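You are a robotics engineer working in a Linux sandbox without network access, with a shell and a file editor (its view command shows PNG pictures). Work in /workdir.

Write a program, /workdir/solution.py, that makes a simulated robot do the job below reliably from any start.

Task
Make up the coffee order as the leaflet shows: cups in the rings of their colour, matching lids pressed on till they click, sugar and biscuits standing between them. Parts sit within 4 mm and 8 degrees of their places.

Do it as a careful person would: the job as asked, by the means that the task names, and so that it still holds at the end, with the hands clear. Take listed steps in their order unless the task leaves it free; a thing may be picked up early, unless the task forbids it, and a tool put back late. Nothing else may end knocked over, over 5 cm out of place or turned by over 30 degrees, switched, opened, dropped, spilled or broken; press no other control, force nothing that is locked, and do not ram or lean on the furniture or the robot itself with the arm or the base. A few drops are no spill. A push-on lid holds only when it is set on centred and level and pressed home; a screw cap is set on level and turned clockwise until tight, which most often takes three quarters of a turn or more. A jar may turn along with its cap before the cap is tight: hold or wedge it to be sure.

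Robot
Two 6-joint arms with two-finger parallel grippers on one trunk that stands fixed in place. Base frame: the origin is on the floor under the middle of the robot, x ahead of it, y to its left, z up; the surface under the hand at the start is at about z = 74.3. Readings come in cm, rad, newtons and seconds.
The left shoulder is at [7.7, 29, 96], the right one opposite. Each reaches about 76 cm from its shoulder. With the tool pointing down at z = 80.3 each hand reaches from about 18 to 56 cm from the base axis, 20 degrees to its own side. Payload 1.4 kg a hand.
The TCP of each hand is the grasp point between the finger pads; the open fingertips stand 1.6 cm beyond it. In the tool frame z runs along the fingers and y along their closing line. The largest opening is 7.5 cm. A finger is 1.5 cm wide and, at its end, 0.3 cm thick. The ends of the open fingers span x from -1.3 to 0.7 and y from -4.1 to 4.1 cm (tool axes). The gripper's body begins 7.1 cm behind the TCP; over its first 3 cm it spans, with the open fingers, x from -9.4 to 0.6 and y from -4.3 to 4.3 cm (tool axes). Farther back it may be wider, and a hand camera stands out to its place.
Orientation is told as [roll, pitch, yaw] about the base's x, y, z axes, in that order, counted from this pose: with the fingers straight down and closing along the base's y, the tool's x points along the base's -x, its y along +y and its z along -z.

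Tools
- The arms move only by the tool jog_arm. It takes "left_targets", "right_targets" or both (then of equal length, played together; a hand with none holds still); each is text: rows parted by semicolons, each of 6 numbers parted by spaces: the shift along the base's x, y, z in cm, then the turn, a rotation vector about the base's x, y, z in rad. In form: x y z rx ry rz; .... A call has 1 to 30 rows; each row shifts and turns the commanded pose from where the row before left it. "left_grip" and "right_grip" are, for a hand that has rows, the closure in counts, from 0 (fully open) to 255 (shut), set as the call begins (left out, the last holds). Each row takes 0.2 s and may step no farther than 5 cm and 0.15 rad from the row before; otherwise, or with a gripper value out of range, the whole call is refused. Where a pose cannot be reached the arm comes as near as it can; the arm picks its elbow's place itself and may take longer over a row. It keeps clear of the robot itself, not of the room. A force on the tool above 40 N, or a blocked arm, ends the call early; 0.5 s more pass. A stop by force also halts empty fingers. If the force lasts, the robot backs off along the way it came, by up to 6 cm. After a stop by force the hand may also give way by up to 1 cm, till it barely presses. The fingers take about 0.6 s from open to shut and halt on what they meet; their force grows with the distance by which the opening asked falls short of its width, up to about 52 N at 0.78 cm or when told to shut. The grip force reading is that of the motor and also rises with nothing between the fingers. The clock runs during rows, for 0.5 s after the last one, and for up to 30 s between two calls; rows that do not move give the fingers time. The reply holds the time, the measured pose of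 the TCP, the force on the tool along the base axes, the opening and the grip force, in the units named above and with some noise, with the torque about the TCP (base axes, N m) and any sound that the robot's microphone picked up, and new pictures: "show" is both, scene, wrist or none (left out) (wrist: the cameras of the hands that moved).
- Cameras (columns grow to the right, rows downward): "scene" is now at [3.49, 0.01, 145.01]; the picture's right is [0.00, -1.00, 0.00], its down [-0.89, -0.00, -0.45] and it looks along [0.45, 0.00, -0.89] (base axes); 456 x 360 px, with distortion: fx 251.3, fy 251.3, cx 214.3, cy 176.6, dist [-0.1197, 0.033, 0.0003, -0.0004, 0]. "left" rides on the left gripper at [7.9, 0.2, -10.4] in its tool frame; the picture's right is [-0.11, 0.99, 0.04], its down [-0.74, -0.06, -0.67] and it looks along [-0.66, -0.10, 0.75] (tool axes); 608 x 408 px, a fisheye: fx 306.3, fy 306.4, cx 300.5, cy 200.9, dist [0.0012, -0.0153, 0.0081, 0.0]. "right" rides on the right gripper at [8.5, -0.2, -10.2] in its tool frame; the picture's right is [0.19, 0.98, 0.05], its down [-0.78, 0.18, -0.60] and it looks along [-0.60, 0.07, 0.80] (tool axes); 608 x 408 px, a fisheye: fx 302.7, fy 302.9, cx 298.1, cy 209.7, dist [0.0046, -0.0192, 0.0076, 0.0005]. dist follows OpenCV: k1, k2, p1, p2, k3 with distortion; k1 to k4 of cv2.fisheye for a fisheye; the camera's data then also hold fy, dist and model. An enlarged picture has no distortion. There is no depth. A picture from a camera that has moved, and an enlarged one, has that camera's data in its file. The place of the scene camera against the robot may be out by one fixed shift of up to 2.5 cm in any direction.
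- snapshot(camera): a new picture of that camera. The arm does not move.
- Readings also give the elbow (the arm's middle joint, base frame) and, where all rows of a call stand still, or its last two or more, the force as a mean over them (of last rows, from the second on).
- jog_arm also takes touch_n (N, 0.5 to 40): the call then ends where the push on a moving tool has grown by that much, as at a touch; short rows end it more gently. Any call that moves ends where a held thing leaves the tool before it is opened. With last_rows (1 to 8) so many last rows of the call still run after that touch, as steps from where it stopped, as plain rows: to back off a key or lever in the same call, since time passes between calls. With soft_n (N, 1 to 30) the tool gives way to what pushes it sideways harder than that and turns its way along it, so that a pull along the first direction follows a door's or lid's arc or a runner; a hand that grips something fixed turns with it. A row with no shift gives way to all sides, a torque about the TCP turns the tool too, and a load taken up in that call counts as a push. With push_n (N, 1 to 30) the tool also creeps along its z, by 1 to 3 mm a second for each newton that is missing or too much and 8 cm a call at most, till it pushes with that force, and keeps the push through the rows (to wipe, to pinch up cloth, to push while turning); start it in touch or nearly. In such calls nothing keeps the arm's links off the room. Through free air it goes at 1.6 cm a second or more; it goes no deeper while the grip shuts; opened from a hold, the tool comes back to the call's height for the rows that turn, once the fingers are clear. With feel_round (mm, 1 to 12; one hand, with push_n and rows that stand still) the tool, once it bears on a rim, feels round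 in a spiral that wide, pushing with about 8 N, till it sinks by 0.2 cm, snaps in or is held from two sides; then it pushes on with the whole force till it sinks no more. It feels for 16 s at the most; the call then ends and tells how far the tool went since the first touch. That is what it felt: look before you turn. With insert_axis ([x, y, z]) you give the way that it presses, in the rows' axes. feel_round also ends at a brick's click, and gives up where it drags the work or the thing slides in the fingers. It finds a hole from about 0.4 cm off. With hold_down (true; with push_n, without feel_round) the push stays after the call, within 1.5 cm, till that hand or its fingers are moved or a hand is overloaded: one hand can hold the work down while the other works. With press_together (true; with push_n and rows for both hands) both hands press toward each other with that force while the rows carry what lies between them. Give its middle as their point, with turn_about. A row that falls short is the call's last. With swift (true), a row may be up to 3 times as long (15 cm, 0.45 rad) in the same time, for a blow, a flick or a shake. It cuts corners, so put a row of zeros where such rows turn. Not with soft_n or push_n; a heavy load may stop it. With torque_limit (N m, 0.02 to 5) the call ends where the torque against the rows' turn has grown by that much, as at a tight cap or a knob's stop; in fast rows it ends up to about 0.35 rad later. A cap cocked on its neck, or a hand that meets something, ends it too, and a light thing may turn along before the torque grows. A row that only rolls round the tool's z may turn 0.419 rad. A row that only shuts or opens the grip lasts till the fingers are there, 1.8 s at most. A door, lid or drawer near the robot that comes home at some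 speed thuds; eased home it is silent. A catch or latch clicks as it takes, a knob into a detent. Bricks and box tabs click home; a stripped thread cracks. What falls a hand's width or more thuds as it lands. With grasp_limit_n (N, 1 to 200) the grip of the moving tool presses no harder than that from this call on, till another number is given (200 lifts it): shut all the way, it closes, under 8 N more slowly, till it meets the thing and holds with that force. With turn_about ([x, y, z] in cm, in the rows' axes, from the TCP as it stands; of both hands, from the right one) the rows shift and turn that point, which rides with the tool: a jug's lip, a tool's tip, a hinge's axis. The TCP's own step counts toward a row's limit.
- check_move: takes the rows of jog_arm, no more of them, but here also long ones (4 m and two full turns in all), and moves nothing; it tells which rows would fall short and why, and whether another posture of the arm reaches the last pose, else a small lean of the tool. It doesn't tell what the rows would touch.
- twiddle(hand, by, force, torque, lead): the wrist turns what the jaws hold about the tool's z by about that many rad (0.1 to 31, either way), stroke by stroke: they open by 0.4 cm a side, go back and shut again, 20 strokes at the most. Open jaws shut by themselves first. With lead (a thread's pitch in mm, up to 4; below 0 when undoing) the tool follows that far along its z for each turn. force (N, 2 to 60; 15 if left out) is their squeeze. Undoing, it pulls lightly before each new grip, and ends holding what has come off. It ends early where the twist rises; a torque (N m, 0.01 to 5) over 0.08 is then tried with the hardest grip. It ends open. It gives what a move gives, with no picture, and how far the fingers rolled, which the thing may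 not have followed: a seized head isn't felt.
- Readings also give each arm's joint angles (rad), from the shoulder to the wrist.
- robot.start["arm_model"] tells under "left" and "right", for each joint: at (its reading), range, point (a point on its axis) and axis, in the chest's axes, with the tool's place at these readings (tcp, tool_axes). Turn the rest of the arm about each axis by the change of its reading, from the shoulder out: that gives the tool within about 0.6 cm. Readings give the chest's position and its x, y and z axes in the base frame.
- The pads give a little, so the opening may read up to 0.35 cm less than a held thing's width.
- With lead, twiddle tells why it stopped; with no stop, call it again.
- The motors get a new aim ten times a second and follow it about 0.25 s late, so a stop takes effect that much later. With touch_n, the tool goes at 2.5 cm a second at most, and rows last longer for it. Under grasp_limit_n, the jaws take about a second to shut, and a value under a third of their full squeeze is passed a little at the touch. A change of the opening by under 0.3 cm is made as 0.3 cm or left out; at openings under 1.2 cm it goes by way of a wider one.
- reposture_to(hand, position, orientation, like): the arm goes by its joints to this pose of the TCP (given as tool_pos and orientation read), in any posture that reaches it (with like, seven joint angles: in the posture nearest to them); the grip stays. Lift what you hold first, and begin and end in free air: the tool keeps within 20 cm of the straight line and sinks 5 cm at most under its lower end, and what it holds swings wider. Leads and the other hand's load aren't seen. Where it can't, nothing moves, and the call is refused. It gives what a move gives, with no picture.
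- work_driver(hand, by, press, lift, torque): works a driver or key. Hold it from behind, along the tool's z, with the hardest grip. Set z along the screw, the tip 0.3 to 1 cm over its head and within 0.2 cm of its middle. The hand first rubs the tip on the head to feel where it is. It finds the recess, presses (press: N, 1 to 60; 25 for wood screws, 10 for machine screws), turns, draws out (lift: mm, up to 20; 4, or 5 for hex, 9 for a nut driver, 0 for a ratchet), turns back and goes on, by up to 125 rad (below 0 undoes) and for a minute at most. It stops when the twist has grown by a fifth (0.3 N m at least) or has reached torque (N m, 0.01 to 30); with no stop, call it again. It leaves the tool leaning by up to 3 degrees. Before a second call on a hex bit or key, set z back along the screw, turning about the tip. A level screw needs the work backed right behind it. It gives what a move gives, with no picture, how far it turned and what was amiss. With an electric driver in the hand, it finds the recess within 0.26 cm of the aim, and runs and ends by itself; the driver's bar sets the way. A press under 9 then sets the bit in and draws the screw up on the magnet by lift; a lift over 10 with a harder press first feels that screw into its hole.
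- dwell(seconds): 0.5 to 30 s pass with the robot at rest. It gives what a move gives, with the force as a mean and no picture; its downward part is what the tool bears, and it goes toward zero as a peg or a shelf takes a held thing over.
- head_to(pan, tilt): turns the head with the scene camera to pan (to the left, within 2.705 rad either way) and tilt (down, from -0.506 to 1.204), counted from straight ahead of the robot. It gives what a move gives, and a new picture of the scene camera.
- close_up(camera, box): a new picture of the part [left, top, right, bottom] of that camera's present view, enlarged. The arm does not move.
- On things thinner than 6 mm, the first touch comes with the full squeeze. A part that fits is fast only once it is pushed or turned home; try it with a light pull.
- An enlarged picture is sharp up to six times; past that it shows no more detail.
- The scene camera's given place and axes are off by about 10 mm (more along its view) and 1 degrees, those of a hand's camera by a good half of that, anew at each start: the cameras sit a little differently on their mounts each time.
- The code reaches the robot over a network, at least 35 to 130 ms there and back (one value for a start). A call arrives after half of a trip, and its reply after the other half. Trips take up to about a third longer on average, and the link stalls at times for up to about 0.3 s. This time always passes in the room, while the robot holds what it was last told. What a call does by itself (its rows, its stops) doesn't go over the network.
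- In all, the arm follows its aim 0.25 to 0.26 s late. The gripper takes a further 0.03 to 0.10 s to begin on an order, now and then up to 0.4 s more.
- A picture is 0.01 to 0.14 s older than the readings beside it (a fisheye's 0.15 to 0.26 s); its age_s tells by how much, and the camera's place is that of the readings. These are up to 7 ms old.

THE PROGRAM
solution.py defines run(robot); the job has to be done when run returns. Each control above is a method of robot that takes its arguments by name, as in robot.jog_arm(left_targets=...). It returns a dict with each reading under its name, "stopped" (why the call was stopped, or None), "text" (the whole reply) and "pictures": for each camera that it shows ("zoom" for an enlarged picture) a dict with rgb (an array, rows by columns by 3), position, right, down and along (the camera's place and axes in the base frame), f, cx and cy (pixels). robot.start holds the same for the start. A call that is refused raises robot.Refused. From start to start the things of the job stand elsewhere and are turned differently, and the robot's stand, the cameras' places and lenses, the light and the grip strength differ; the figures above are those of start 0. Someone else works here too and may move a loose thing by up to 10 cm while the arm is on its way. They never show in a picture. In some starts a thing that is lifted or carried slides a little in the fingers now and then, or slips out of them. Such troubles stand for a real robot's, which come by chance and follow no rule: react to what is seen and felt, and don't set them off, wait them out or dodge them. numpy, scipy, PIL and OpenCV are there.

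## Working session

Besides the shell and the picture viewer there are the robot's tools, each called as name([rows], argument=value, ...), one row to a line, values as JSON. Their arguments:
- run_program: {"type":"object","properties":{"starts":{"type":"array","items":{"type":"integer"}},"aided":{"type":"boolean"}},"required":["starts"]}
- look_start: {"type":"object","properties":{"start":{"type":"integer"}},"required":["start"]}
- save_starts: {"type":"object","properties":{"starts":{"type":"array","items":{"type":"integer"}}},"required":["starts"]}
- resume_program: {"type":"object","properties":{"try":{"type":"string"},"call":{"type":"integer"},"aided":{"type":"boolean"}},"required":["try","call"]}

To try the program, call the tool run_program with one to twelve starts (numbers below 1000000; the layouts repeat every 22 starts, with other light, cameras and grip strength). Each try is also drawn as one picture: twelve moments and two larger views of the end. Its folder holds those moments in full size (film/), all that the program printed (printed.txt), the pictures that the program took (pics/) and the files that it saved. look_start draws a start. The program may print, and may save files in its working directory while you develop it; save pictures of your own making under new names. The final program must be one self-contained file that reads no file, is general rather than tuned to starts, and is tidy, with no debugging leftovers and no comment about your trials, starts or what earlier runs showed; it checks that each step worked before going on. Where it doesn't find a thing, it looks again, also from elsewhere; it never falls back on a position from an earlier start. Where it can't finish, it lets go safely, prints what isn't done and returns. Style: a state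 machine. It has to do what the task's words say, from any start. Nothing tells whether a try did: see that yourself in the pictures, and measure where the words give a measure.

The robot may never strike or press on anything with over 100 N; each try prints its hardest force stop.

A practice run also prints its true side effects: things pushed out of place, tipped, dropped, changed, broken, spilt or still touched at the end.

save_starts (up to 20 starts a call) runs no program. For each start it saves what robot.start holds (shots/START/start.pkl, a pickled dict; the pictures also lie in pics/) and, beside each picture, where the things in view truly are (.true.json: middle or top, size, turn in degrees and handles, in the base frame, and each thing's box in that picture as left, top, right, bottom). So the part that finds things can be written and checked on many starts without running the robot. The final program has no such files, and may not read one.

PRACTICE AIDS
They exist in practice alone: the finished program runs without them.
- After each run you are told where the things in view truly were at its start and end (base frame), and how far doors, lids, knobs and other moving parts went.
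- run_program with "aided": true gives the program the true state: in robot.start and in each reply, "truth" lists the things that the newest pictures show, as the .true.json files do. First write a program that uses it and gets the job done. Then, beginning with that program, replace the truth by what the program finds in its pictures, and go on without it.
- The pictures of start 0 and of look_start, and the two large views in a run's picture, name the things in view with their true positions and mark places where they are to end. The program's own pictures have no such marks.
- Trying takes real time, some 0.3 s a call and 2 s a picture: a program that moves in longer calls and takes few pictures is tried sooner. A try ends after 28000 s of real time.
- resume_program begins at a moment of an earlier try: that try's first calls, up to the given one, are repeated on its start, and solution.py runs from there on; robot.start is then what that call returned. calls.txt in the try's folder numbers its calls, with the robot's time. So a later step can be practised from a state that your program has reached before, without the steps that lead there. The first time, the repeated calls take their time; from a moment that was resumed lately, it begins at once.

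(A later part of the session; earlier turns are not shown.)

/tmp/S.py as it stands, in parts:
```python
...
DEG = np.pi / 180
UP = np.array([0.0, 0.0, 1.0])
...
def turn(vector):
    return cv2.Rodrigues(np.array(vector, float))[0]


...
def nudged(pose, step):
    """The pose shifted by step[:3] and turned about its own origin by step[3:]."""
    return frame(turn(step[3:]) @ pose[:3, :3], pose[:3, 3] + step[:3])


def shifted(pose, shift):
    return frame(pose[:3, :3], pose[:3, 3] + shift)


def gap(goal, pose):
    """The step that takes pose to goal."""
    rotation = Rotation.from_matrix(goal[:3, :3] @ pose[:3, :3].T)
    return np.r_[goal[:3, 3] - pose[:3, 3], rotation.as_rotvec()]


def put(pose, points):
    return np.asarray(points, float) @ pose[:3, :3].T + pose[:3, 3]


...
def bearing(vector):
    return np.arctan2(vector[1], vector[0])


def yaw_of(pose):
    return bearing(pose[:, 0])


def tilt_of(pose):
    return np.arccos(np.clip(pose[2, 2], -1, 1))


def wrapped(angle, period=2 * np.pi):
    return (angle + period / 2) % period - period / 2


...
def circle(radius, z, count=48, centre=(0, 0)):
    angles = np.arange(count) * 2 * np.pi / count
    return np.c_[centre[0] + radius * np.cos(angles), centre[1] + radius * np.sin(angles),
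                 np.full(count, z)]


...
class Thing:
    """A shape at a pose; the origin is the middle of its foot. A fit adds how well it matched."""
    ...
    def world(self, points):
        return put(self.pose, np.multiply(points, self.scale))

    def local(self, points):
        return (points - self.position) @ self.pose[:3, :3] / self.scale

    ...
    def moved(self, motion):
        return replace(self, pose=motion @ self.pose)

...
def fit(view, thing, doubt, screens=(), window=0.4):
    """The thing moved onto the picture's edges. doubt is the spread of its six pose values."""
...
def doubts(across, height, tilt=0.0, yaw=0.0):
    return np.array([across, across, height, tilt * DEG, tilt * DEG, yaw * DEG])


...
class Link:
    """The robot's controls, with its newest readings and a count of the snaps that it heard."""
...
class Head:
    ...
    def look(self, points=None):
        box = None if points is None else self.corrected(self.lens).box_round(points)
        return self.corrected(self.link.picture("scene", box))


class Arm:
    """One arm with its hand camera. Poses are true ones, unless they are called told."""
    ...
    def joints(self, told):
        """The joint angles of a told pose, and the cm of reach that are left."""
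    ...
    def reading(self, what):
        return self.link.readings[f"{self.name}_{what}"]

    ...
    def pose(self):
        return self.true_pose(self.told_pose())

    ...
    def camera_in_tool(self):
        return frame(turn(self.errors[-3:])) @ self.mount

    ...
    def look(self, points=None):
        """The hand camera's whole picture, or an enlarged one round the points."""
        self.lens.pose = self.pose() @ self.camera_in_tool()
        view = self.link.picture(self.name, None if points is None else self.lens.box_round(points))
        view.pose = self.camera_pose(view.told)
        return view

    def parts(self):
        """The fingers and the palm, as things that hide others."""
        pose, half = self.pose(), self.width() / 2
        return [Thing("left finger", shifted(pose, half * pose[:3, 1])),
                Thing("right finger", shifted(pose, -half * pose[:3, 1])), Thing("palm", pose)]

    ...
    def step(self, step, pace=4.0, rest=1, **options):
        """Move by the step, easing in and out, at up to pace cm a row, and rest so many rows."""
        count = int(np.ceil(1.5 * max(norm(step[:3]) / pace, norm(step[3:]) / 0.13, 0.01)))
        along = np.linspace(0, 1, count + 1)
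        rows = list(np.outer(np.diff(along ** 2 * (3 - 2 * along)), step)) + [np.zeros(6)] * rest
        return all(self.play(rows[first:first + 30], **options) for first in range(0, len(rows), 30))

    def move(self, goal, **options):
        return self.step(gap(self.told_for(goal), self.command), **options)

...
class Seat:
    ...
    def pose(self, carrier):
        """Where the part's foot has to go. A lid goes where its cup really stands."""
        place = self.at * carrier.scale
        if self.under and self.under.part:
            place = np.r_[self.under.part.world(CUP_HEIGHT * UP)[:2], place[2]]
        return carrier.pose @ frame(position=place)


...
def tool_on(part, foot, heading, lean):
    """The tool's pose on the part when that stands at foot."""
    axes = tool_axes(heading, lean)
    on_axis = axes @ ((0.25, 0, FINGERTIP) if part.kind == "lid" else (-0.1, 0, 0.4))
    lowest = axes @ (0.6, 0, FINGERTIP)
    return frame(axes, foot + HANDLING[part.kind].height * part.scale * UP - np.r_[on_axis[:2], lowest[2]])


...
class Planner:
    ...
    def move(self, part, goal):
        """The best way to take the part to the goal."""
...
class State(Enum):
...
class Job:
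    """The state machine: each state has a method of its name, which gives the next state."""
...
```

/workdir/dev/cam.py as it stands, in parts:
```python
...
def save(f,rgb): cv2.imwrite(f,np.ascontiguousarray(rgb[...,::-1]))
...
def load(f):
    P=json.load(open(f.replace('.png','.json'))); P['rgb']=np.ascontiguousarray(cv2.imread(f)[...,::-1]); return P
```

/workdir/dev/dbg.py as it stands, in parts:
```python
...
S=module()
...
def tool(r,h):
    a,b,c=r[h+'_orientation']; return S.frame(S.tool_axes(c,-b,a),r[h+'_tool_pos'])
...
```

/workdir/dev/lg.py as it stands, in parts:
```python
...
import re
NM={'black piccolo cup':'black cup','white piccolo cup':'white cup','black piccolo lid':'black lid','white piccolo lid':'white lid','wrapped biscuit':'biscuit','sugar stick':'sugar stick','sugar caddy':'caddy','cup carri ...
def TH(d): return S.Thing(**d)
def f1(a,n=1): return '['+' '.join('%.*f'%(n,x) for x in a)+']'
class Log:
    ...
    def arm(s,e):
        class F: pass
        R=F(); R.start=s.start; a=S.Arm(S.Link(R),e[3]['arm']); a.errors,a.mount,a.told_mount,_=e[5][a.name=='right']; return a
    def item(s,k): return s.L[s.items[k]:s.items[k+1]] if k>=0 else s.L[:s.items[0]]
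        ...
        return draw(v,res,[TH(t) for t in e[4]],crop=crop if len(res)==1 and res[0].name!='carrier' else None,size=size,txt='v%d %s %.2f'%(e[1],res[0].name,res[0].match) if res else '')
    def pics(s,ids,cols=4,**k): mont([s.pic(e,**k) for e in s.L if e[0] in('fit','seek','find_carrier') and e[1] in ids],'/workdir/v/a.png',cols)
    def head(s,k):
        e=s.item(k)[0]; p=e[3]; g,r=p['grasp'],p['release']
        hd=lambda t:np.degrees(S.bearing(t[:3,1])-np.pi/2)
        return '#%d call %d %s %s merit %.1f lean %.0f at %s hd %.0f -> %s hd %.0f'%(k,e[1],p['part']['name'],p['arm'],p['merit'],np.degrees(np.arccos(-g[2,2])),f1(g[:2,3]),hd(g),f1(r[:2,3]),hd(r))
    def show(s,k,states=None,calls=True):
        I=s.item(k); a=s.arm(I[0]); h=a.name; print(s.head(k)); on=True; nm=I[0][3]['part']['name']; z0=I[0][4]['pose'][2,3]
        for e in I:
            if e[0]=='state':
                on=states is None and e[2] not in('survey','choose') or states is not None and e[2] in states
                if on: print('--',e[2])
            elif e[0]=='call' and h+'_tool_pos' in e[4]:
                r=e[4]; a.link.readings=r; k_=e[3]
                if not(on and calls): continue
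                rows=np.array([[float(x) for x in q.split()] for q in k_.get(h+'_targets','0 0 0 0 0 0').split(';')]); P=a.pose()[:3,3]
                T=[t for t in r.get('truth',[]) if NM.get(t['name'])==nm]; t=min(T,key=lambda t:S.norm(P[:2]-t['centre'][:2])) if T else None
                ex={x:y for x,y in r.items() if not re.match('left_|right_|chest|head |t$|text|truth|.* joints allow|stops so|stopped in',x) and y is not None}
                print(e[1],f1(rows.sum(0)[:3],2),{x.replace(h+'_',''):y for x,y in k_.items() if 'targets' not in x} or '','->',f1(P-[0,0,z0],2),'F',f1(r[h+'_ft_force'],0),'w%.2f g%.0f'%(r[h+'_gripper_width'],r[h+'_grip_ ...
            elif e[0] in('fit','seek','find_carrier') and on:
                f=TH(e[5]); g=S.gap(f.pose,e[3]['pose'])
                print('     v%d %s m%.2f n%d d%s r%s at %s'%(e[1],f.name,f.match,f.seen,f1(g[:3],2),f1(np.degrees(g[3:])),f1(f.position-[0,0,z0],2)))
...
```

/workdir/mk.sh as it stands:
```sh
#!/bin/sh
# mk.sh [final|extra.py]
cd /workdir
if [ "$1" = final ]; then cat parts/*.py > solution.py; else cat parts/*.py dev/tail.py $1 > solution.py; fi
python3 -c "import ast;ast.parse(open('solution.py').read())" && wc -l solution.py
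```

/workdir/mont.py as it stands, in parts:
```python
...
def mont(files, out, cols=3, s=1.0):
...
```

```bash
cd /workdir/dev && export OMP_NUM_THREADS=1 && cat > t22.py <<'EOF'
from lg import *
for r in ('9:9','9:0'):
    g=Log(r); h='left'; cmd=tool(g.start,h); last=None; print(r)
    for e in g.L:
        if e[0]=='call' and h+'_targets' in e[3]:
            rows=np.array([[float(x) for x in q.split()] for q in e[3][h+'_targets'].split(';')]); T=tool(e[4],h)
            odd=[k for k in e[4] if 'out of reach' in k]
            if e[4]['stopped'] or odd: cmd=T; print('  stop',e[1],(e[4]['stopped'] or '')[:60],[(k,e[4][k]) for k in odd])
            else:
                for q in rows: cmd=S.nudged(cmd,q)
            if T[1,3]>43 and T[2,3]>94:
                d=S.gap(T,cmd); print('  park',e[1],f1(d[:3]),f1(np.degrees(d[3:])))
for s in (0,1,2,5,7,8,9):
    g=Log('9:%d'%s); out=[]
    for k in range(len(g.items)-1):
        if 'biscuit' in g.head(k):
            I=g.item(k); h=I[0][3]['arm']; o=''; r=None
            for e in I:
                if e[0]=='call' and h+'_tool_pos' in e[4]: r=e[4]
                if e[0]=='state' and e[2] in('grasp','carry','insert','release','survey'):
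                    t=min([t for t in r['truth'] if 'biscuit' in t['name']],key=lambda t:S.norm(np.array(r[h+'_tool_pos'][:2])-t['centre'][:2]))
                    o+='%s%s '%(e[2][0],t['tilt'])
            out.append(o)
    print(s,out)
print(t)
EOF
python3 t22.py | cut -c1-260
```

```text
9:9
  park 1 [-0.1 0.1 -0.1] [0.3 -0.2 -0.2]
  park 20 [0.0 -0.0 0.1] [0.4 -0.5 -0.1]
  park 117 [0.2 -0.0 -0.1] [0.1 -0.2 0.0]
  park 157 [0.2 -0.1 -0.0] [0.0 -0.3 0.0]
  park 202 [0.2 -0.2 -0.1] [0.1 -0.3 0.1]
  park 345 [0.4 -0.2 -0.2] [0.1 -0.6 0.0]
  stop 355 stopped in row 3 (left hand): the held thing left the tool;  []
  park 381 [0.1 0.0 -0.1] [0.0 -0.4 -0.2]
  stop 396 stopped in row 3 (left hand): the held thing left the tool;  []
  stop 401  [('left hand out of reach, approached as far as the arm can', 'row 20 (row 20: joint 4 at its end (1 is at the shoulder); short by 1.0 cm and 0.035 rad)')]
  stop 404  [('left hand out of reach, approached as far as the arm can', 'row 2 (row 2: joint 4 at its end (1 is at the shoulder); short by 1.0 cm and 0.052 rad)')]
  stop 408  [('left hand out of reach, approached as far as the arm can', 'row 2 (row 2: joint 4 at its end (1 is at the shoulder); short by 0.6 cm and 0.035 rad)')]
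  stop 412  [('left hand out of reach, approached as far as the arm can', 'row 2 (row 2: joint 4 at its end (1 is at the shoulder); short by 1.0 cm and 0.07 rad)')]
  stop 416  [('left hand out of reach, approached as far as the arm can', 'row 2 (row 2: joint 4 at its end (1 is at the shoulder); short by 1.2 cm and 0.052 rad)')]
  stop 418  [('left hand out of reach, approached as far as the arm can', 'row 1 (row 1: joint 4 at its end (1 is at the shoulder); short by 0.6 cm and 0.07 rad)')]
  stop 420  [('left hand out of reach, approached as far as the arm can', 'row 2 (row 2: joint 4 at its end (1 is at the shoulder); short by 0.7 cm and 0.0 rad)')]
  stop 423  [('left hand out of reach, approached as far as the arm can', 'row 2 (row 2: joint 4 at its end (1 is at the shoulder); short by 1.0 cm and 0.035 rad)')]
  stop 427  [('left hand out of reach, approached as far as the arm can', 'row 2 (row 2: joint 4 at its end (1 is at the shoulder); short by 0.9 cm and 0.035 rad)')]
  stop 431  [('left hand out of reach, approached as far as the arm can', 'row 2 (row 2: joint 4 at its end (1 is at the shoulder); short by 0.7 cm and 0.017 rad)')]
  stop 435  [('left hand out of reach, approached as far as the arm can', 'row 2 (row 2: joint 4 at its end (1 is at the shoulder); short by 0.8 cm and 0.017 rad)')]
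  stop 437  [('left hand out of reach, approached as far as the arm can', 'row 1 (row 1: joint 4 at its end (1 is at the shoulder); short by 0.4 cm and 0.035 rad)')]
  stop 442  [('left hand out of reach, approached as far as the arm can', 'row 1 (row 1: joint 4 at its end (1 is at the shoulder); short by 0.6 cm and 0.017 rad)')]
  stop 446  [('left hand out of reach, approached as far as the arm can', 'row 2 (row 2: joint 4 at its end (1 is at the shoulder); short by 0.6 cm and 0.017 rad)')]
  stop 450  [('left hand out of reach, approached as far as the arm can', 'row 1 (row 1: joint 4 at its end (1 is at the shoulder); short by 0.3 cm and 0.017 rad)')]
  stop 454  [('left hand out of reach, approached as far as the arm can', 'row 2 (row 2: joint 4 at its end (1 is at the shoulder); short by 0.6 cm and 0.017 rad)')]
  stop 456  [('left hand out of reach, approached as far as the arm can', 'row 1 (row 1: joint 4 at its end (1 is at the shoulder); short by 0.5 cm and 0.017 rad)')]
  stop 461  [('left hand out of reach, approached as far as the arm can', 'row 1 (row 1: joint 4 at its end (1 is at the shoulder); short by 0.7 cm and 0.035 rad)')]
  stop 462  [('left hand out of reach, approached as far as the arm can', 'row 1 (row 1: joint 4 at its end (1 is at the shoulder); short by 0.5 cm and 0.017 rad)')]
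  stop 464  [('left hand out of reach, approached as far as the arm can', 'row 2 (row 2: joint 4 at its end (1 is at the shoulder); short by 0.6 cm and 0.0 rad)')]
  stop 467  [('left hand out of reach, approached as far as the arm can', 'row 2 (row 2: joint 4 at its end (1 is at the shoulder); short by 0.7 cm and 0.017 rad)')]
  stop 471  [('left hand out of reach, approached as far as the arm can', 'row 1 (row 1: joint 4 at its end (1 is at the shoulder); short by 0.8 cm and 0.017 rad)')]
  stop 475  [('left hand out of reach, approached as far as the arm can', 'row 1 (row 1: joint 4 at its end (1 is at the shoulder); short by 0.7 cm and 0.017 rad)')]
  stop 479  [('left hand out of reach, approached as far as the arm can', 'row 1 (row 1: joint 4 at its end (1 is at the shoulder); short by 0.8 cm and 0.017 rad)')]
  stop 481  [('left hand out of reach, approached as far as the arm can', 'row 1 (row 1: joint 4 at its end (1 is at the shoulder); short by 0.7 cm and 0.017 rad)')]
  stop 486  [('left hand out of reach, approached as far as the arm can', 'row 1 (row 1: joint 4 at its end (1 is at the shoulder); short by 1.1 cm and 0.017 rad)')]
  stop 490  [('left hand out of reach, approached as far as the arm can', 'row 1 (row 1: joint 4 at its end (1 is at the shoulder); short by 0.6 cm and 0.017 rad)')]
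  stop 494  [('left hand out of reach, approached as far as the arm can', 'row 1 (row 1: joint 4 at its end (1 is at the shoulder); short by 0.8 cm and 0.017 rad)')]
  stop 498  [('left hand out of reach, approached as far as the arm can', 'row 1 (row 1: joint 4 at its end (1 is at the shoulder); short by 0.8 cm and 0.017 rad)')]
  stop 500  [('left hand out of reach, approached as far as the arm can', 'row 1 (row 1: joint 4 at its end (1 is at the shoulder); short by 0.4 cm and 0.035 rad)')]
  stop 502  [('left hand out of reach, approached as far as the arm can', 'row 2 (row 2: joint 4 at its end (1 is at the shoulder); short by 0.7 cm and 0.0 rad)')]
  stop 505  [('left hand out of reach, approached as far as the arm can', 'row 1 (row 1: joint 4 at its end (1 is at the shoulder); short by 0.6 cm and 0.017 rad)')]
  stop 509  [('left hand out of reach, approached as far as the arm can', 'row 1 (row 1: joint 4 at its end (1 is at the shoulder); short by 0.6 cm and 0.017 rad)')]
  stop 510  [('left hand out of reach, approached as far as the arm can', 'row 1 (row 1: joint 4 at its end (1 is at the shoulder); short by 0.5 cm and 0.017 rad)')]
  stop 512  [('left hand out of reach, approached as far as the arm can', 'row 2 (row 2: joint 4 at its end (1 is at the shoulder); short by 0.6 cm and 0.0 rad)')]
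  stop 515  [('left hand out of reach, approached as far as the arm can', 'row 1 (row 1: joint 4 at its end (1 is at the shoulder); short by 0.3 cm and 0.017 rad)')]
  stop 519  [('left hand out of reach, approached as far as the arm can', 'row 1 (row 1: joint 4 at its end (1 is at the shoulder); short by 0.6 cm and 0.017 rad)')]
  stop 523  [('left hand out of reach, approached as far as the arm can', 'row 1 (row 1: joint 4 at its end (1 is at the shoulder); short by 0.7 cm and 0.017 rad)')]
  stop 527  [('left hand out of reach, approached as far as the arm can', 'row 1 (row 1: joint 4 at its end (1 is at the shoulder); short by 0.8 cm and 0.017 rad)')]
  stop 529  [('left hand out of reach, approached as far as the arm can', 'row 1 (row 1: joint 4 at its end (1 is at the shoulder); short by 0.7 cm and 0.017 rad)')]
  stop 531  [('left hand out of reach, approached as far as the arm can', "row 1 (row 1: the arm can't take that pose from this posture; short by 0.0 cm and 0.14 rad)")]
  park 536 [-2.1 2.7 0.4] [-0.1 1.2 -0.0]
  park 714 [-2.2 2.7 0.4] [-0.4 0.8 -0.6]
9:0
  park 1 [-0.1 -0.2 -0.1] [-0.1 0.2 -0.2]
  park 20 [0.0 -0.0 -0.1] [0.1 -0.2 -0.0]
  park 79 [0.0 0.1 -0.0] [0.1 -0.4 -0.3]
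  park 118 [0.1 0.0 0.1] [0.1 -0.7 -0.3]
  stop 317 stopped in row 4 (left hand): the force on the tool passed i []
  stop 340 stopped in row 3 (left hand): the force on the tool passed i []
  stop 363 stopped in row 4 (left hand): the force on the tool passed i []
  stop 483  [('left hand out of reach, approached as far as the arm can', "row 1 (row 1: the arm would meet the robot's body; short by 0.4 cm and 0.017 rad)")]
  park 491 [0.0 1.3 -3.0] [2.9 2.7 1.0]
  stop 499 stopped in row 2 (left hand): the force on the tool passed i []
  park 503 [0.2 -0.3 -0.7] [-0.0 -1.0 0.1]
  park 541 [0.5 -0.4 -0.9] [-0.1 -1.2 0.0]
  stop 556 stopped in row 3 (left hand): the held thing left the tool;  []
  park 590 [0.2 0.0 -0.0] [0.2 -0.5 0.1]
  park 731 [0.2 0.0 0.0] [0.6 -0.8 -0.3]
0 ['g0 c1 i3 r4 s0 ', 'g0 c0 i3 r3 s0 ']
1 ['g0 c1 i4 r4 s0 ', 'g0 c1 i5 r5 s0 ']
2 ['g0 c0 i5 i5 i5 i5 r4 s0 ', 'g0 c0 i5 i6 i2 i4 i5 i4 i4 i5 r5 s0 ']
5 ['g0 c0 i5 i5 i4 i4 i3 r3 s0 ', 'g0 c0 i5 r5 s5 ']
7 ['g0 c0 i4 r3 s0 ', 'g0 c1 i3 r3 s0 ']
8 ['g0 c0 i4 r4 s0 ', 'g0 c0 i4 r4 s0 ']
9 ['g0 c3 i4 r4 s0 ', 'g0 c1 i3 i4 i4 i4 r4 s0 ']
{'name': 'wrapped biscuit', 'centre': [35.2, -3.7, 77.4], 'size': [3.0, 1.6, 7.1], 'yaw': 175.0, 'tilt': 0, 'foot_top_z': [73.8, 80.9]}
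```

```bash
cd /workdir/dev && export OMP_NUM_THREADS=1 && cat > t23.py <<'EOF'
from lg import *
import sys
MID={'cup':3.07,'lid':0.8,'biscuit':3.65,'stick':3.7}
rows={k:[] for k in MID}
for r in sys.argv[1:]:
  g=Log(r)
  for k in range(len(g.items)-1):
    I=g.item(k); a=g.arm(I[0]); h=a.name; nm=I[0][3]['part']['name']; kind=nm.split()[-1]
    A=B=car=None; st=None
    for e in I:
        if e[0]=='state':
            st=e[2]
            if st=='insert':
                rd=a.link.readings; T=a.pose(); pa,pb=A.moved(T),B.moved(T)
                t=min([t for t in rd['truth'] if NM.get(t['name'])==nm],key=lambda t:S.norm(pa.position-t['centre'])); c=[t for t in rd['truth'] if 'carrier' in t['name']][0]
                td=np.array(t['centre'])-c['centre']; hd=S.bearing(T[:3,1])-np.pi/2; R=S.turn([0,0,hd])
                def err(p):
                    l=car.local(p.world([0,0,MID[kind]]))*car.scale-[0,0,1.5*car.scale]
                    return (S.turn([0,0,S.yaw_of(car.pose)])@l-td)@R
                rows[kind].append((r,k,err(pa),err(pb),t.get('tilt',0),np.degrees(S.tilt_of(pa.pose)),B.match)); break
        elif e[0] in('fit','seek'):
            f=TH(e[5])
            if f.name=='carrier': car=f
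            elif st=='approach': pre=f
            elif e[0]=='fit' or f.match>B.match+.1: B=f.moved(S.inv(a.pose()))
        elif e[0]=='call' and h+'_tool_pos' in e[4]:
            if 'grasp_limit_n' in e[3]: A=pre.moved(S.inv(a.pose())); A.pose[1,3]=0
            a.link.readings=e[4]
for kind,R in rows.items():
    if not R: continue
    for n,i in (('prior',2),('fit',3)):
        E=np.array([x[i] for x in R]); print(kind,n,len(R),'med',f1(np.median(E,0),2),'mad',f1(1.48*np.median(abs(E-np.median(E,0)),0),2),'max',f1(abs(E-np.median(E,0)).max(0),2))
    print('  true tilt',[x[4] for x in R]); print('  prior tilt',[int(round(x[5])) for x in R])
    E=np.array([x[2] for x in R])
    for x in R:
        if abs(x[2]-np.median(E,0)).max()>.25: print('  ',x[0],x[1],f1(x[2],2),f1(x[3],2),x[4],'%.1f %.2f'%x[5:])
EOF
python3 t23.py 9:0 9:1 9:2 9:3 9:5 9:7 9:8 9:9; python3 t23.py 10:0 10:1 10:2 10:3 10:4 10:5
```

```text
cup prior 31 med [0.04 -0.01 -0.15] mad [0.07 0.12 0.13] max [0.35 0.28 0.35]
cup fit 31 med [0.06 0.01 0.01] mad [0.09 0.10 0.08] max [0.16 0.29 0.29]
  true tilt [1, 1, 1, 0, 0, 1, 1, 1, 0, 1, 0, 1, 0, 0, 1, 1, 1, 1, 1, 0, 0, 1, 1, 1, 1, 0, 1, 1, 1, 1, 1]
  prior tilt [1, 1, 1, 1, 0, 1, 1, 1, 1, 1, 0, 0, 1, 1, 3, 3, 0, 2, 1, 1, 0, 0, 1, 1, 0, 1, 1, 1, 1, 1, 2]
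   9:2 2 [0.03 0.25 -0.21] [0.17 0.25 -0.20] 0 0.4 0.90
   9:2 3 [0.05 0.25 -0.10] [0.03 0.20 0.02] 1 0.4 0.94
   9:3 3 [-0.03 0.26 -0.17] [-0.00 0.27 0.07] 1 2.9 0.91
   9:5 1 [-0.14 -0.29 -0.45] [-0.05 -0.28 0.07] 1 1.8 0.96
   9:7 5 [-0.31 0.01 -0.25] [-0.06 0.05 -0.03] 1 0.6 0.93
   9:8 0 [0.16 -0.02 0.14] [0.07 -0.03 0.06] 1 0.3 1.00
   9:9 1 [0.12 0.01 -0.50] [0.15 0.02 -0.01] 1 1.3 0.93
lid prior 31 med [0.06 -0.03 0.11] mad [0.09 0.11 0.10] max [0.22 0.30 0.41]
lid fit 31 med [-0.01 -0.01 -0.02] mad [0.08 0.11 0.08] max [1.39 0.31 0.70]
  true tilt [0, 0, 0, 3, 0, 0, 0, 3, 3, 0, 0, 5, 0, 3, 0, 0, 0, 0, 2, 0, 0, 6, 2, 0, 0, 1, 1, 4, 1, 1, 0]
  prior tilt [0, 0, 1, 4, 0, 0, 0, 4, 3, 1, 0, 4, 1, 3, 0, 0, 0, 1, 2, 0, 0, 7, 2, 1, 1, 1, 1, 4, 0, 1, 1]
   9:2 5 [0.04 -0.29 0.04] [-0.07 -0.26 -0.07] 3 2.9 0.73
   9:2 7 [0.25 0.28 0.07] [-0.00 0.24 -0.05] 0 0.4 0.83
   9:8 6 [-0.13 -0.04 0.52] [-0.08 -0.07 0.24] 1 0.6 0.81
biscuit prior 15 med [0.10 0.05 -0.19] mad [0.08 0.10 0.13] max [0.33 0.32 0.35]
biscuit fit 15 med [0.08 0.05 -0.06] mad [0.06 0.12 0.11] max [0.25 0.28 0.39]
  true tilt [3, 3, 4, 5, 5, 5, 0, 5, 5, 4, 3, 4, 4, 4, 3]
  prior tilt [4, 2, 4, 5, 5, 5, 0, 5, 5, 4, 3, 4, 1, 4, 2]
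   9:0 12 [0.03 0.06 0.08] [0.08 0.08 -0.12] 3 1.9 0.96
   9:1 10 [0.03 0.13 0.16] [0.11 0.14 0.03] 4 4.2 0.89
   9:2 12 [0.39 -0.02 -0.12] [0.02 -0.05 0.07] 5 4.5 0.70
   9:3 10 [0.05 0.37 -0.23] [-0.07 0.33 -0.13] 0 0.4 0.72
   9:9 11 [-0.22 0.05 0.08] [0.10 0.05 -0.06] 3 2.3 0.98
stick prior 16 med [0.15 -0.03 -0.35] mad [0.22 0.11 0.17] max [2.50 1.98 4.25]
stick fit 16 med [-0.05 0.06 -0.12] mad [0.62 0.18 0.33] max [3.41 1.92 3.58]
  true tilt [0, 0, 0, 0, 0, 0, 0, 0, 0, 0, 0, 0, 0, 0, 0, 0]
  prior tilt [21, 0, 0, 1, 15, 11, 0, 15, 0, 19, 0, 22, 1, 12, 24, 0]
   9:0 10 [-2.36 1.94 3.90] [-3.46 1.98 2.95] 0 0.3 1.00
   9:2 10 [2.62 1.92 3.52] [2.52 1.96 3.46] 0 10.9 0.87
   9:5 8 [0.23 -0.08 -0.07] [0.07 -0.06 -0.11] 0 0.3 0.50
   9:9 8 [1.07 1.14 -0.52] [-0.33 1.36 -0.21] 0 24.3 1.00
stick prior 12 med [0.23 0.01 -0.05] mad [0.10 0.10 0.17] max [0.94 4.14 3.13]
stick fit 12 med [0.07 0.05 -0.05] mad [0.25 0.10 0.24] max [1.07 4.06 3.13]
  true tilt [0, 0, 0, 0, 0, 0, 0, 0, 0, 0, 0, 0]
  prior tilt [0, 0, 0, 15, 0, 1, 1, 1, 0, 1, 0, 0]
   10:2 0 [-0.31 0.09 0.02] [0.36 0.14 0.10] 0 0.2 0.72
   10:4 1 [-0.71 4.15 3.08] [-1.00 4.11 3.08] 0 0.6 0.76
   10:5 0 [0.24 -0.06 -0.42] [0.44 -0.08 -0.38] 0 0.4 0.59
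```

```bash
cd /workdir/dev && export OMP_NUM_THREADS=1 && python3 - <<'EOF'
s=open('t23.py').read()
s=s.replace("S.turn([0,0,S.yaw_of(car.pose)])@l","S.turn([0,0,S.yaw_of(car.pose)+S.wrapped(np.radians(c['yaw'])-S.yaw_of(car.pose),np.pi)])@l")
s=s.replace(">.25: print",">.22: print")
open('t23.py','w').write(s)
EOF
python3 t23.py 9:0 9:1 9:2 9:3 9:5 9:7 9:8 9:9 | grep -v tilt | head -32; python3 -c "
from lg import *
for s in (0,1,2,3,5,7,8,9):
    g=Log('9:%d'%s); c=g.item(0)[0][4]; t=[t for t in g.start['truth'] if 'carrier' in t['name']][0]
    print(s,'%.3f'%c['scale'],t['size'],'%.3f'%(max(t['size'])/24.4),f1(c['pose'][:3,3]),t['centre'],t['foot_top_z'],'%.1f'%np.degrees(S.yaw_of(c['pose'])),t['yaw'])
"
```

```text
cup prior 31 med [0.00 0.01 -0.15] mad [0.09 0.10 0.13] max [0.39 0.30 0.35]
cup fit 31 med [0.04 0.02 0.01] mad [0.07 0.09 0.08] max [0.18 0.31 0.29]
   9:2 2 [-0.01 0.25 -0.21] [0.14 0.24 -0.20] 0 0.4 0.90
   9:2 3 [0.04 0.24 -0.10] [0.03 0.20 0.02] 1 0.4 0.94
   9:3 3 [-0.03 0.26 -0.17] [-0.00 0.28 0.07] 1 2.9 0.91
   9:5 1 [-0.11 -0.29 -0.45] [-0.01 -0.29 0.07] 1 1.8 0.96
   9:7 2 [0.00 0.26 -0.02] [-0.00 0.20 0.01] 1 1.0 0.94
   9:7 5 [-0.39 0.03 -0.25] [-0.14 0.07 -0.03] 1 0.6 0.93
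   9:8 0 [0.06 -0.01 0.14] [-0.03 -0.01 0.06] 1 0.3 1.00
   9:9 1 [0.05 0.01 -0.50] [0.09 0.01 -0.01] 1 1.3 0.93
lid prior 31 med [0.07 -0.01 0.11] mad [0.10 0.10 0.10] max [0.21 0.29 0.41]
lid fit 31 med [-0.02 -0.00 -0.02] mad [0.07 0.09 0.08] max [1.51 0.34 0.70]
   9:2 5 [0.03 -0.28 0.04] [-0.08 -0.25 -0.07] 3 2.9 0.73
   9:2 7 [0.26 0.28 0.07] [0.01 0.24 -0.05] 0 0.4 0.83
   9:2 8 [0.23 0.21 0.09] [-0.36 0.23 -0.01] 5 4.5 0.60
   9:5 4 [-0.04 -0.25 0.06] [0.05 -0.23 -0.01] 0 0.1 0.96
   9:7 7 [-0.03 -0.25 0.11] [0.89 -0.25 -0.34] 6 6.8 0.82
   9:8 6 [-0.15 0.05 0.52] [-0.10 0.02 0.24] 1 0.6 0.81
biscuit prior 15 med [0.10 0.04 -0.19] mad [0.08 0.10 0.13] max [0.33 0.24 0.35]
biscuit fit 15 med [0.08 0.04 -0.06] mad [0.06 0.09 0.11] max [0.25 0.20 0.39]
   9:0 12 [0.03 -0.03 0.08] [0.08 -0.01 -0.12] 3 1.9 0.96
   9:1 10 [0.03 0.03 0.16] [0.11 0.03 0.03] 4 4.2 0.89
   9:2 11 [0.15 0.12 -0.44] [0.08 0.13 -0.45] 5 4.7 0.81
   9:2 12 [0.39 -0.04 -0.12] [0.02 -0.08 0.07] 5 4.5 0.70
   9:3 10 [0.05 0.28 -0.23] [-0.07 0.24 -0.13] 0 0.4 0.72
   9:9 11 [-0.22 0.06 0.08] [0.10 0.06 -0.06] 3 2.3 0.98
stick prior 16 med [0.15 -0.03 -0.35] mad [0.22 0.10 0.17] max [2.51 1.99 4.25]
stick fit 16 med [-0.04 0.07 -0.12] mad [0.58 0.18 0.33] max [3.43 1.93 3.58]
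   9:0 10 [-2.36 1.96 3.90] [-3.47 2.00 2.95] 0 0.3 1.00
   9:2 10 [2.62 1.92 3.52] [2.52 1.96 3.46] 0 10.9 0.87
   9:3 8 [0.37 0.07 -0.35] [0.38 0.13 -0.29] 0 0.3 0.69
   9:5 8 [0.23 -0.08 -0.07] [0.07 -0.06 -0.11] 0 0.3 0.50
0 1.014 [25.0, 18.4, 3.1] 1.025 [36.3 -2.3 74.2] [36.4, -2.5, 75.8] [74.3, 77.3] -15.4 -16.0
1 0.944 [23.1, 17.0, 2.8] 0.947 [45.6 9.6 73.4] [46.8, 9.0, 74.6] [73.1, 76.0] -95.1 -96.0
2 0.920 [22.6, 16.7, 2.8] 0.926 [41.3 5.9 73.4] [41.7, 6.3, 74.6] [73.2, 76.0] 90.1 90.0
3 0.950 [23.3, 17.2, 2.9] 0.955 [43.0 0.9 73.8] [42.6, 0.1, 75.3] [73.9, 76.7] -174.8 -175.0
5 0.943 [23.1, 17.0, 2.8] 0.947 [46.0 8.3 73.9] [46.0, 8.2, 75.1] [73.7, 76.5] 92.2 92.0
7 0.998 [24.4, 18.0, 3.0] 1.000 [33.5 4.9 73.7] [33.3, 4.8, 75.2] [73.6, 76.7] -177.7 -177.0
8 1.072 [26.2, 19.4, 3.2] 1.074 [39.8 3.0 73.1] [39.1, 3.1, 74.7] [73.0, 76.3] -95.6 -96.0
9 0.988 [24.2, 17.9, 3.0] 0.992 [36.5 -0.3 73.6] [37.1, 0.4, 74.9] [73.4, 76.4] 175.8 176.0
```

```bash
cd /workdir/dev && export OMP_NUM_THREADS=1 && cat > t24.py <<'EOF'
from lg import *
import sys
MID={'cup':3.07,'lid':0.8,'biscuit':3.65}
for r in sys.argv[1:]:
  g=Log(r); out=[]
  for k in range(len(g.items)-1):
    I=g.item(k); a=g.arm(I[0]); h=a.name; nm=I[0][3]['part']['name']; kind=nm.split()[-1]
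    if kind not in MID: continue
    A=B=car=None; st=None; o=[]
    def lat():
        rd=a.link.readings; T=a.pose(); p=B.moved(T)
        t=min([t for t in rd['truth'] if NM.get(t['name'])==nm],key=lambda t:S.norm(p.position-t['centre'])); c=[t for t in rd['truth'] if 'carrier' in t['name']][0]
        td=np.array(t['centre'])-c['centre']; hd=S.bearing(T[:3,1])-np.pi/2; R=S.turn([0,0,hd])
        l=car.local(p.world([0,0,MID[kind]]))*car.scale-[0,0,1.5*car.scale]
        return '%+.2f'%((S.turn([0,0,S.yaw_of(car.pose)+S.wrapped(np.radians(c['yaw'])-S.yaw_of(car.pose),np.pi)])@l-td)@R)[1]
    for e in I:
        if e[0]=='state':
            st=e[2]
            if st=='insert': o.append('i'+lat())
            if st=='release': o.append('r'+lat()); break
        elif e[0] in('fit','seek'):
            f=TH(e[5])
            if f.name=='carrier':
                car=f
                if st=='aim': o.append(lat())
            elif st!='approach' and e[0]=='fit': B=f.moved(S.inv(a.pose()))
        elif e[0]=='call' and h+'_tool_pos' in e[4]: a.link.readings=e[4]
    if len(o)<6: print(r,k,h,nm,f1(I[0][3]['seat'][:2]),' '.join(o))
EOF
python3 t24.py 9:2 9:5 9:3
```

```text
9:2 0 left white cup [7.8 4.6] -0.01 +0.05 i-0.08 r-0.09
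9:2 1 right white cup [7.8 -4.6] +0.04 +0.01 i-0.07 r-0.12
9:2 2 left black cup [-7.8 4.6] +0.07 +0.07 i+0.24 r+0.08
9:2 3 left black cup [-7.8 -4.6] +0.06 +0.04 i+0.20 r+0.10
9:2 4 right white lid [7.8 4.6] 
9:2 5 right white lid [7.8 4.6] -0.03 -0.09 i-0.25 r-0.06
9:2 6 right white lid [7.8 -4.6] +0.11 +0.08 i+0.02 r-0.14
9:2 7 left black lid [-7.8 4.6] +0.05 +0.13 i+0.24 r+0.20
9:2 8 left black lid [-7.8 -4.6] +0.13 +0.12 i+0.23 r+0.15
9:5 1 left white cup [7.8 -4.6] -0.05 -0.04 i-0.29 r-0.16
9:5 2 left black cup [-7.8 4.6] +0.03 +0.05 i+0.05 r+0.11
9:5 3 left black cup [-7.8 -4.6] +0.07 +0.02 i-0.02 r+0.13
9:5 4 right white lid [7.8 4.6] -0.05 -0.10 i-0.23 r-0.09
9:5 5 right white lid [7.8 -4.6] -0.03 -0.06 i-0.05 r-0.24
9:5 6 left black lid [-7.8 4.6] -0.00 -0.07 i+0.03 r+0.21
9:5 7 left black lid [-7.8 -4.6] +0.05 -0.00 i+0.19 r+0.21
9:5 11 right biscuit [0.0 6.2] +0.04 +0.11 i-0.06 r-0.01
9:3 0 right white cup [7.8 4.6] -0.04 -0.10 i-0.06 r+0.05
9:3 1 left white cup [7.8 -4.6] +0.06 +0.03 i+0.01 r-0.01
9:3 2 left black cup [-7.8 -4.6] +0.03 +0.05 i+0.16 r+0.10
9:3 3 left black cup [-7.8 4.6] +0.17 +0.12 i+0.28 r+0.18
9:3 4 right white lid [7.8 4.6] +0.02 +0.06 i+0.06 r+0.06
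9:3 5 right white lid [7.8 -4.6] -0.03 -0.01 i-0.08 r+0.11
9:3 7 left black lid [-7.8 4.6] -0.09 -0.07 i-0.07 r+0.07
9:3 10 left biscuit [0.0 6.2] +0.06 +0.02 i+0.24 r-0.03
```

```bash
cd /workdir/dev && export OMP_NUM_THREADS=1 && cat > t25.py <<'EOF'
from lg import *
import sys
D=[]
for r in ['9:%d'%s for s in (0,1,2,3,5,7,8,9)]:
  g=Log(r)
  for h in ('left','right'):
    class F: start=g.start
    a=S.Arm(S.Link(F),h); cmd=tool(g.start,h); T=cmd; st=None
    for e in g.L:
        if e[0]=='state': st=e[2]
        if e[0]=='call' and h+'_targets' in e[3]:
            if e[4]['stopped'] or any('out of reach' in k for k in e[4]): break
            rows=np.array([[float(x) for x in q.split()] for q in e[3][h+'_targets'].split(';')]); c0,T0=cmd,T; T=tool(e[4],h)
            for q in rows: cmd=S.nudged(cmd,q)
            if st in('approach','aim','carry') or st=='grasp' and abs(e[4][h+'_ft_force'][2])<3:
                J=lambda p:a.joints(p)[0]
                D.append([J(cmd)-J(c0),J(T)-J(cmd),J(T)-J(T0),J(T0)-J(c0)])
D=np.array(D)*1000; np.save('/tmp/D.npy',D); print(D.shape)
ims=[]
def plot(x,y,t,xr=30,yr=15):
    I=np.full((300,500,3),255,np.uint8); cv2.line(I,(0,150),(500,150),(200,)*3); cv2.line(I,(250,0),(250,300),(200,)*3)
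    for k in (-10,-5,5,10): cv2.line(I,(0,int(150-k*150/yr)),(500,int(150-k*150/yr)),(235,)*3); cv2.line(I,(int(250+k*250/xr),0),(int(250+k*250/xr),300),(235,)*3)
    for u,v in zip(np.clip(x,-xr*.98,xr*.98),y): cv2.circle(I,(int(250+u*250/xr),int(150-v*150/yr)),1,(200,0,0),-1)
    cv2.putText(I,t,(3,14),0,.5,(0,0,0),1); return I
for j in range(6): ims.append(plot(D[:,0,j],D[:,1,j],'j%d rest-cmd vs step (mrad)'%(j+1)))
for j in range(6): ims.append(plot(D[:,0,j]-D[:,3,j],D[:,2,j],'j%d moved vs cmd-before'%(j+1),20,20))
mont(ims,'/workdir/v/a.png',3)
EOF
python3 t25.py
```

```text
(958, 4, 6)
```

View /workdir/v/a.png

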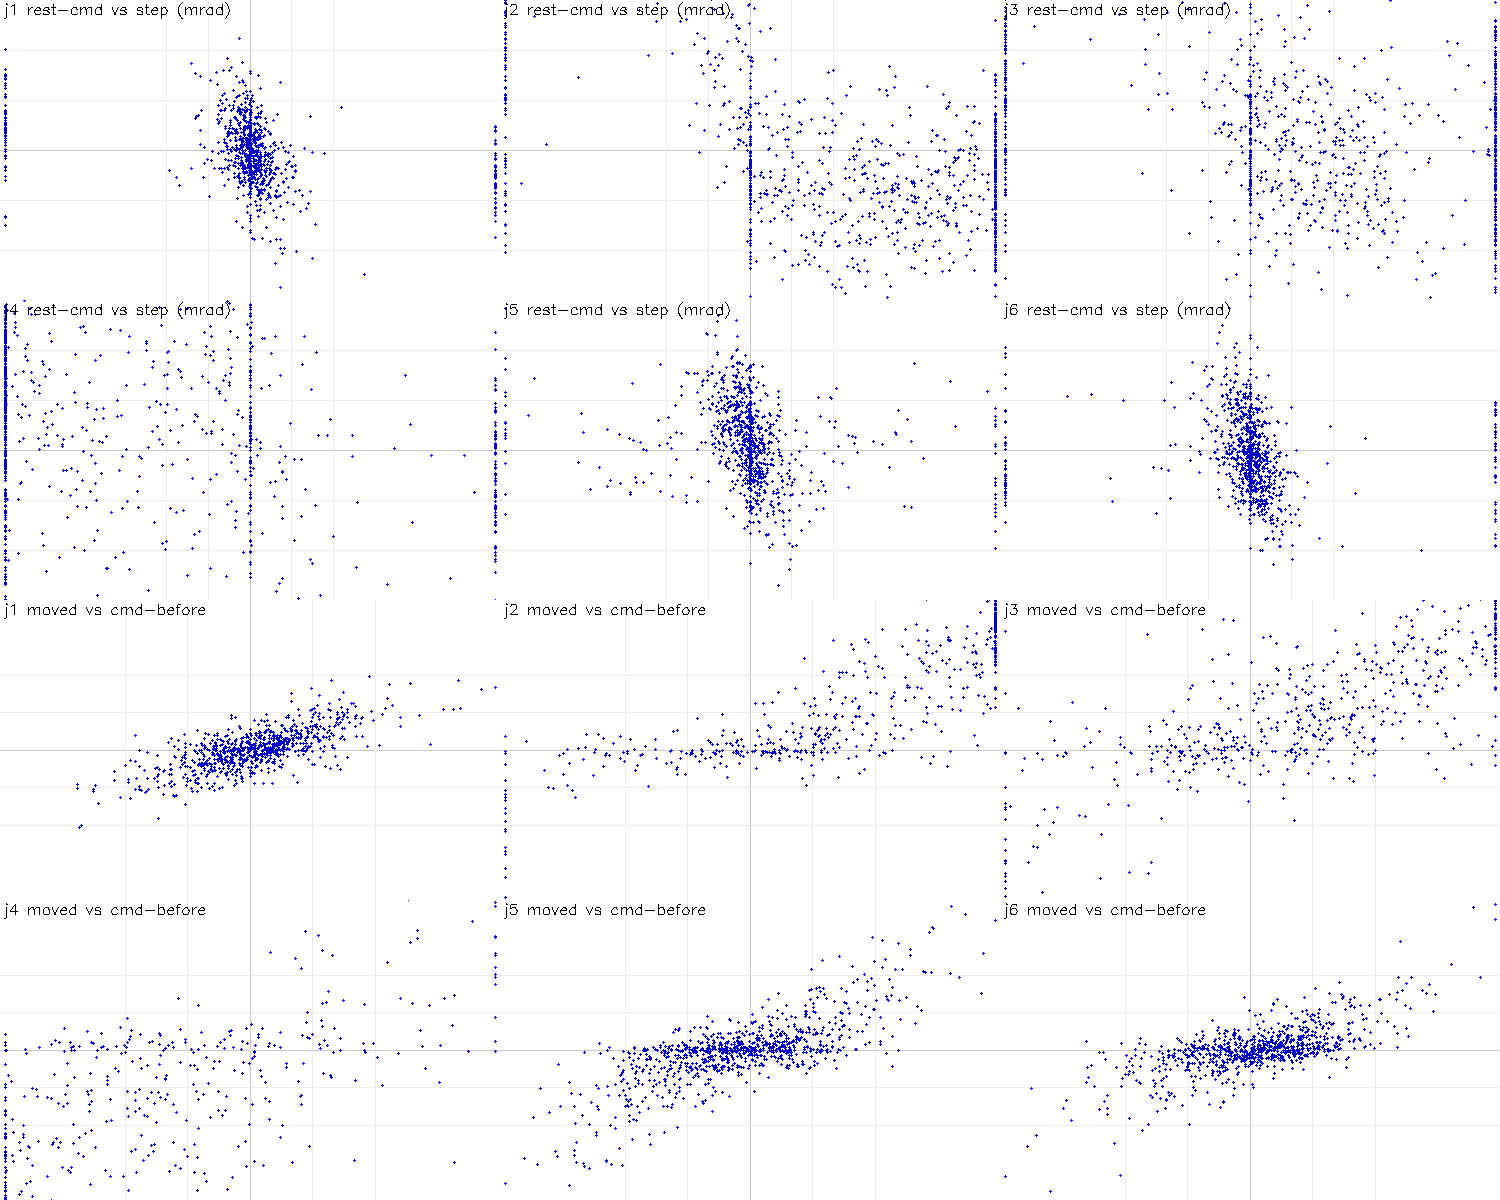

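```bash
cd /workdir && cat > dev/x2.py <<'EOF'

def _choose(self):
    arm = self.arms[1]
    seat = max((s for s in self.seats if s.kind == "stick"), key=lambda s: s.pose(self.carrier)[0, 3])
    foot = seat.pose(self.carrier)[:3, 3] + 5 * UP
    goal = tool_on(Thing("sugar stick", np.eye(4)), foot, bearing(foot - arm.shoulder), 28 * DEG)
    point = put(inv(goal), foot)
    arm.move(shifted(goal, 5 * UP), width=1.0); arm.move(goal, pace=2, rest=3)
    R = goal[:3, 1]; ax = np.array([np.cross(R, UP), R, UP]).T
    data = []
    def go(tag, d, rest=2):
        arm.step(np.r_[ax @ np.array(d, float), 0, 0, 0], pace=1.5, rest=rest)
        p1 = put(arm.pose(), point); f = arm.reading("ft_force")
        v = arm.look()
        c = fit(v, self.carrier, doubts(0.5, 0.5, 1, 1), arm.parts(), window=0.7)
        tool = self.carrier.pose @ inv(c.pose) @ v.pose @ inv(arm.camera_in_tool())
        data.append((tag, d, (p1 - foot) @ ax, (put(v.pose @ inv(arm.camera_in_tool()), point) - foot) @ ax, (put(tool, point) - foot) @ ax, np.array(f) @ ax))
    for _ in range(4): go("zero", (0, 0, 0))
    for _ in range(9): go("down", (0, 0, -0.3))
    for _ in range(4): go("up", (0, 0, 2.7)); go("stroke", (0, 0, -1.5)); go("stroke2", (0, 0, -1.2))
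    for k in (1, 0):
        for s in (1, -1):
            for _ in range(8): go("lat", 0.1 * s * np.eye(3)[k])
    for _ in range(3): go("zero", (0, 0, 0))
    pickle.dump(data, open("data.pkl", "wb"))
    return State.DONE
Job.choose = _choose
EOF
./mk.sh dev/x2.py
```

```text
1431 solution.py
```

run_program(starts=[2,5], aided=true)

```text
start 2: the program ran to its end; ended at 166 s after 160 calls; force stops 0; side effects: none; picture: runs/011_start2/film.png
truly, at the start (base frame, cm): cup carrier middle [41.7, 6.3, 74.6], turned 90.0 degrees; black piccolo cup middle [30.7, 27.8, 76.1], turned 67.0 degrees; black piccolo cup middle [45.8, 25.5, 76.1], turned -69.0 degrees; white piccolo cup middle [40.6, -13.7, 76.1], turned -80.0 degrees; white piccolo cup middle [49.0, -13.6, 76.1], turned -92.0 degrees; wrapped biscuit middle [58.5, 28.5, 77.1], turned 115.0 degrees; sugar stick middle [56.2, 33.6, 77.2]; wrapped biscuit middle [63.5, -13.1, 77.1], turned 88.0 degrees; sugar stick middle [63.3, -18.7, 77.2]; black piccolo lid middle [33.1, 39.9, 74.0], turned -65.0 degrees; black piccolo lid middle [51.1, 45.0, 74.0], turned -62.0 degrees; white piccolo lid middle [40.9, -24.9, 74.0], turned -52.0 degrees; white piccolo lid middle [55.6, -27.4, 74.0], turned 100.0 degrees; sugar caddy middle [63.4, -15.7, 74.4], turned -92.0 degrees
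truly, at the end (base frame, cm): cup carrier middle [41.7, 6.3, 74.6], turned 90.0 degrees; black piccolo cup middle [30.7, 27.8, 76.1], turned 67.0 degrees; black piccolo cup middle [45.8, 25.5, 76.1], turned -69.0 degrees; white piccolo cup middle [40.6, -13.7, 76.1], turned -80.0 degrees; white piccolo cup middle [49.0, -13.6, 76.1], turned -92.0 degrees; wrapped biscuit middle [58.5, 28.5, 77.1], turned 115.0 degrees; sugar stick middle [56.2, 33.6, 77.2]; wrapped biscuit middle [63.5, -13.1, 77.1], turned 88.0 degrees; sugar stick middle [63.3, -18.7, 77.2]; black piccolo lid middle [33.1, 39.9, 74.0], turned -65.0 degrees; black piccolo lid middle [51.1, 45.0, 74.0], turned -62.0 degrees; white piccolo lid middle [40.9, -24.9, 74.0], turned -52.0 degrees; white piccolo lid middle [55.6, -27.4, 74.0], turned 100.0 degrees; sugar caddy middle [57.4, 30.9, 74.4], turned -65.0 degrees; sugar caddy middle [63.4, -15.7, 74.4], turned -92.0 degrees; leaflet middle [76.5, 6.4, 85.8], turned -84.0 degrees
calls 160 views 84 real 198 cpu 13

start 5: the program ran to its end; ended at 167 s after 161 calls; force stops 0; side effects: none; picture: runs/011_start5/film.png
truly, at the start (base frame, cm): cup carrier middle [46.0, 8.2, 75.1], turned 92.0 degrees; black piccolo cup middle [28.5, 25.2, 76.6], turned -66.0 degrees; black piccolo cup middle [36.9, 26.6, 76.6], turned -77.0 degrees; white piccolo cup middle [40.6, -18.8, 76.6], turned -69.0 degrees; white piccolo cup middle [50.0, -12.4, 76.6], turned -80.0 degrees; wrapped biscuit middle [61.6, 31.4, 77.7], turned 80.0 degrees; sugar stick middle [62.6, 37.1, 77.8]; wrapped biscuit middle [59.8, -23.6, 77.7], turned 107.0 degrees; sugar stick middle [61.4, -29.1, 77.8]; black piccolo lid middle [31.6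, 39.0, 74.4], turned -94.0 degrees; black piccolo lid middle [48.5, 27.6, 74.4], turned -22.0 degrees; white piccolo lid middle [35.7, -28.1, 74.4], turned 22.0 degrees; white piccolo lid middle [51.4, -27.0, 74.4], turned 50.0 degrees; sugar caddy middle [62.1, 34.1, 74.9], turned -100.0 degrees
truly, at the end (base frame, cm): cup carrier middle [46.0, 8.2, 75.1], turned 92.0 degrees; black piccolo cup middle [28.5, 25.2, 76.6], turned -66.0 degrees; black piccolo cup middle [36.9, 26.6, 76.6], turned -77.0 degrees; white piccolo cup middle [40.6, -18.8, 76.6], turned -69.0 degrees; white piccolo cup middle [50.0, -12.4, 76.6], turned -80.0 degrees; wrapped biscuit middle [61.6, 31.4, 77.7], turned 80.0 degrees; sugar stick middle [62.6, 37.1, 77.8]; wrapped biscuit middle [59.8, -23.6, 77.7], turned 107.0 degrees; sugar stick middle [61.4, -29.1, 77.8]; black piccolo lid middle [31.6, 39.0, 74.4], turned -94.0 degrees; black piccolo lid middle [48.5, 27.6, 74.4], turned -22.0 degrees; white piccolo lid middle [35.7, -28.1, 74.4], turned 22.0 degrees; white piccolo lid middle [51.4, -27.0, 74.4], turned 50.0 degrees; leaflet middle [75.4, 7.0, 86.2], turned -92.0 degrees; sugar caddy middle [62.1, 34.1, 74.9], turned -100.0 degrees; sugar caddy middle [60.5, -26.2, 74.9], turned -73.0 degrees
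calls 161 views 84 real 201 cpu 12
```

```bash
cd /workdir/dev && cat > t26.py <<'EOF'
from lg import *
import sys
ims=[]
for d in sorted(glob.glob('/workdir/runs/%03d_*'%int(sys.argv[1]))):
    D=pickle.load(open(d+'/data.pkl','rb')); cmd=np.cumsum([x[1] for x in D],0); W=1500//len(D)
    for k in range(3):
        I=np.full((220,1500,3),255,np.uint8); sc=120
        for y in np.arange(-.8,.81,.2): cv2.line(I,(0,int(110-y*sc)),(1500,int(110-y*sc)),(225,)*3)
        off=cmd[:,2]*(k==2)+.3*(k<2)
        for Y,col in ((cmd[:,k],(150,150,150)),([x[2][k] for x in D],(255,0,0)),([x[3][k] for x in D],(0,170,0)),([x[4][k] for x in D],(0,0,255))):
            P=np.c_[np.arange(len(D))*W+8,110-(np.array(Y)-off)*sc].astype(np.int32); cv2.polylines(I,[P],False,col,1,cv2.LINE_AA)
            for p in P: cv2.circle(I,tuple(map(int,p)),2,col,-1)
        for i,x in enumerate(D): cv2.putText(I,x[0][0],(i*W+4,215),0,.4,(0,0,0))
        cv2.putText(I,d[-7:]+' '+'xyz'[k]+' grey cmd, blue reading, green reading at picture, red camera; grid 2 mm',(3,14),0,.45,(0,0,0)); ims.append(I)
cv2.imwrite('/workdir/v/a.png',np.vstack(ims))
EOF
python3 t26.py 11
```

```text
(no output)
```

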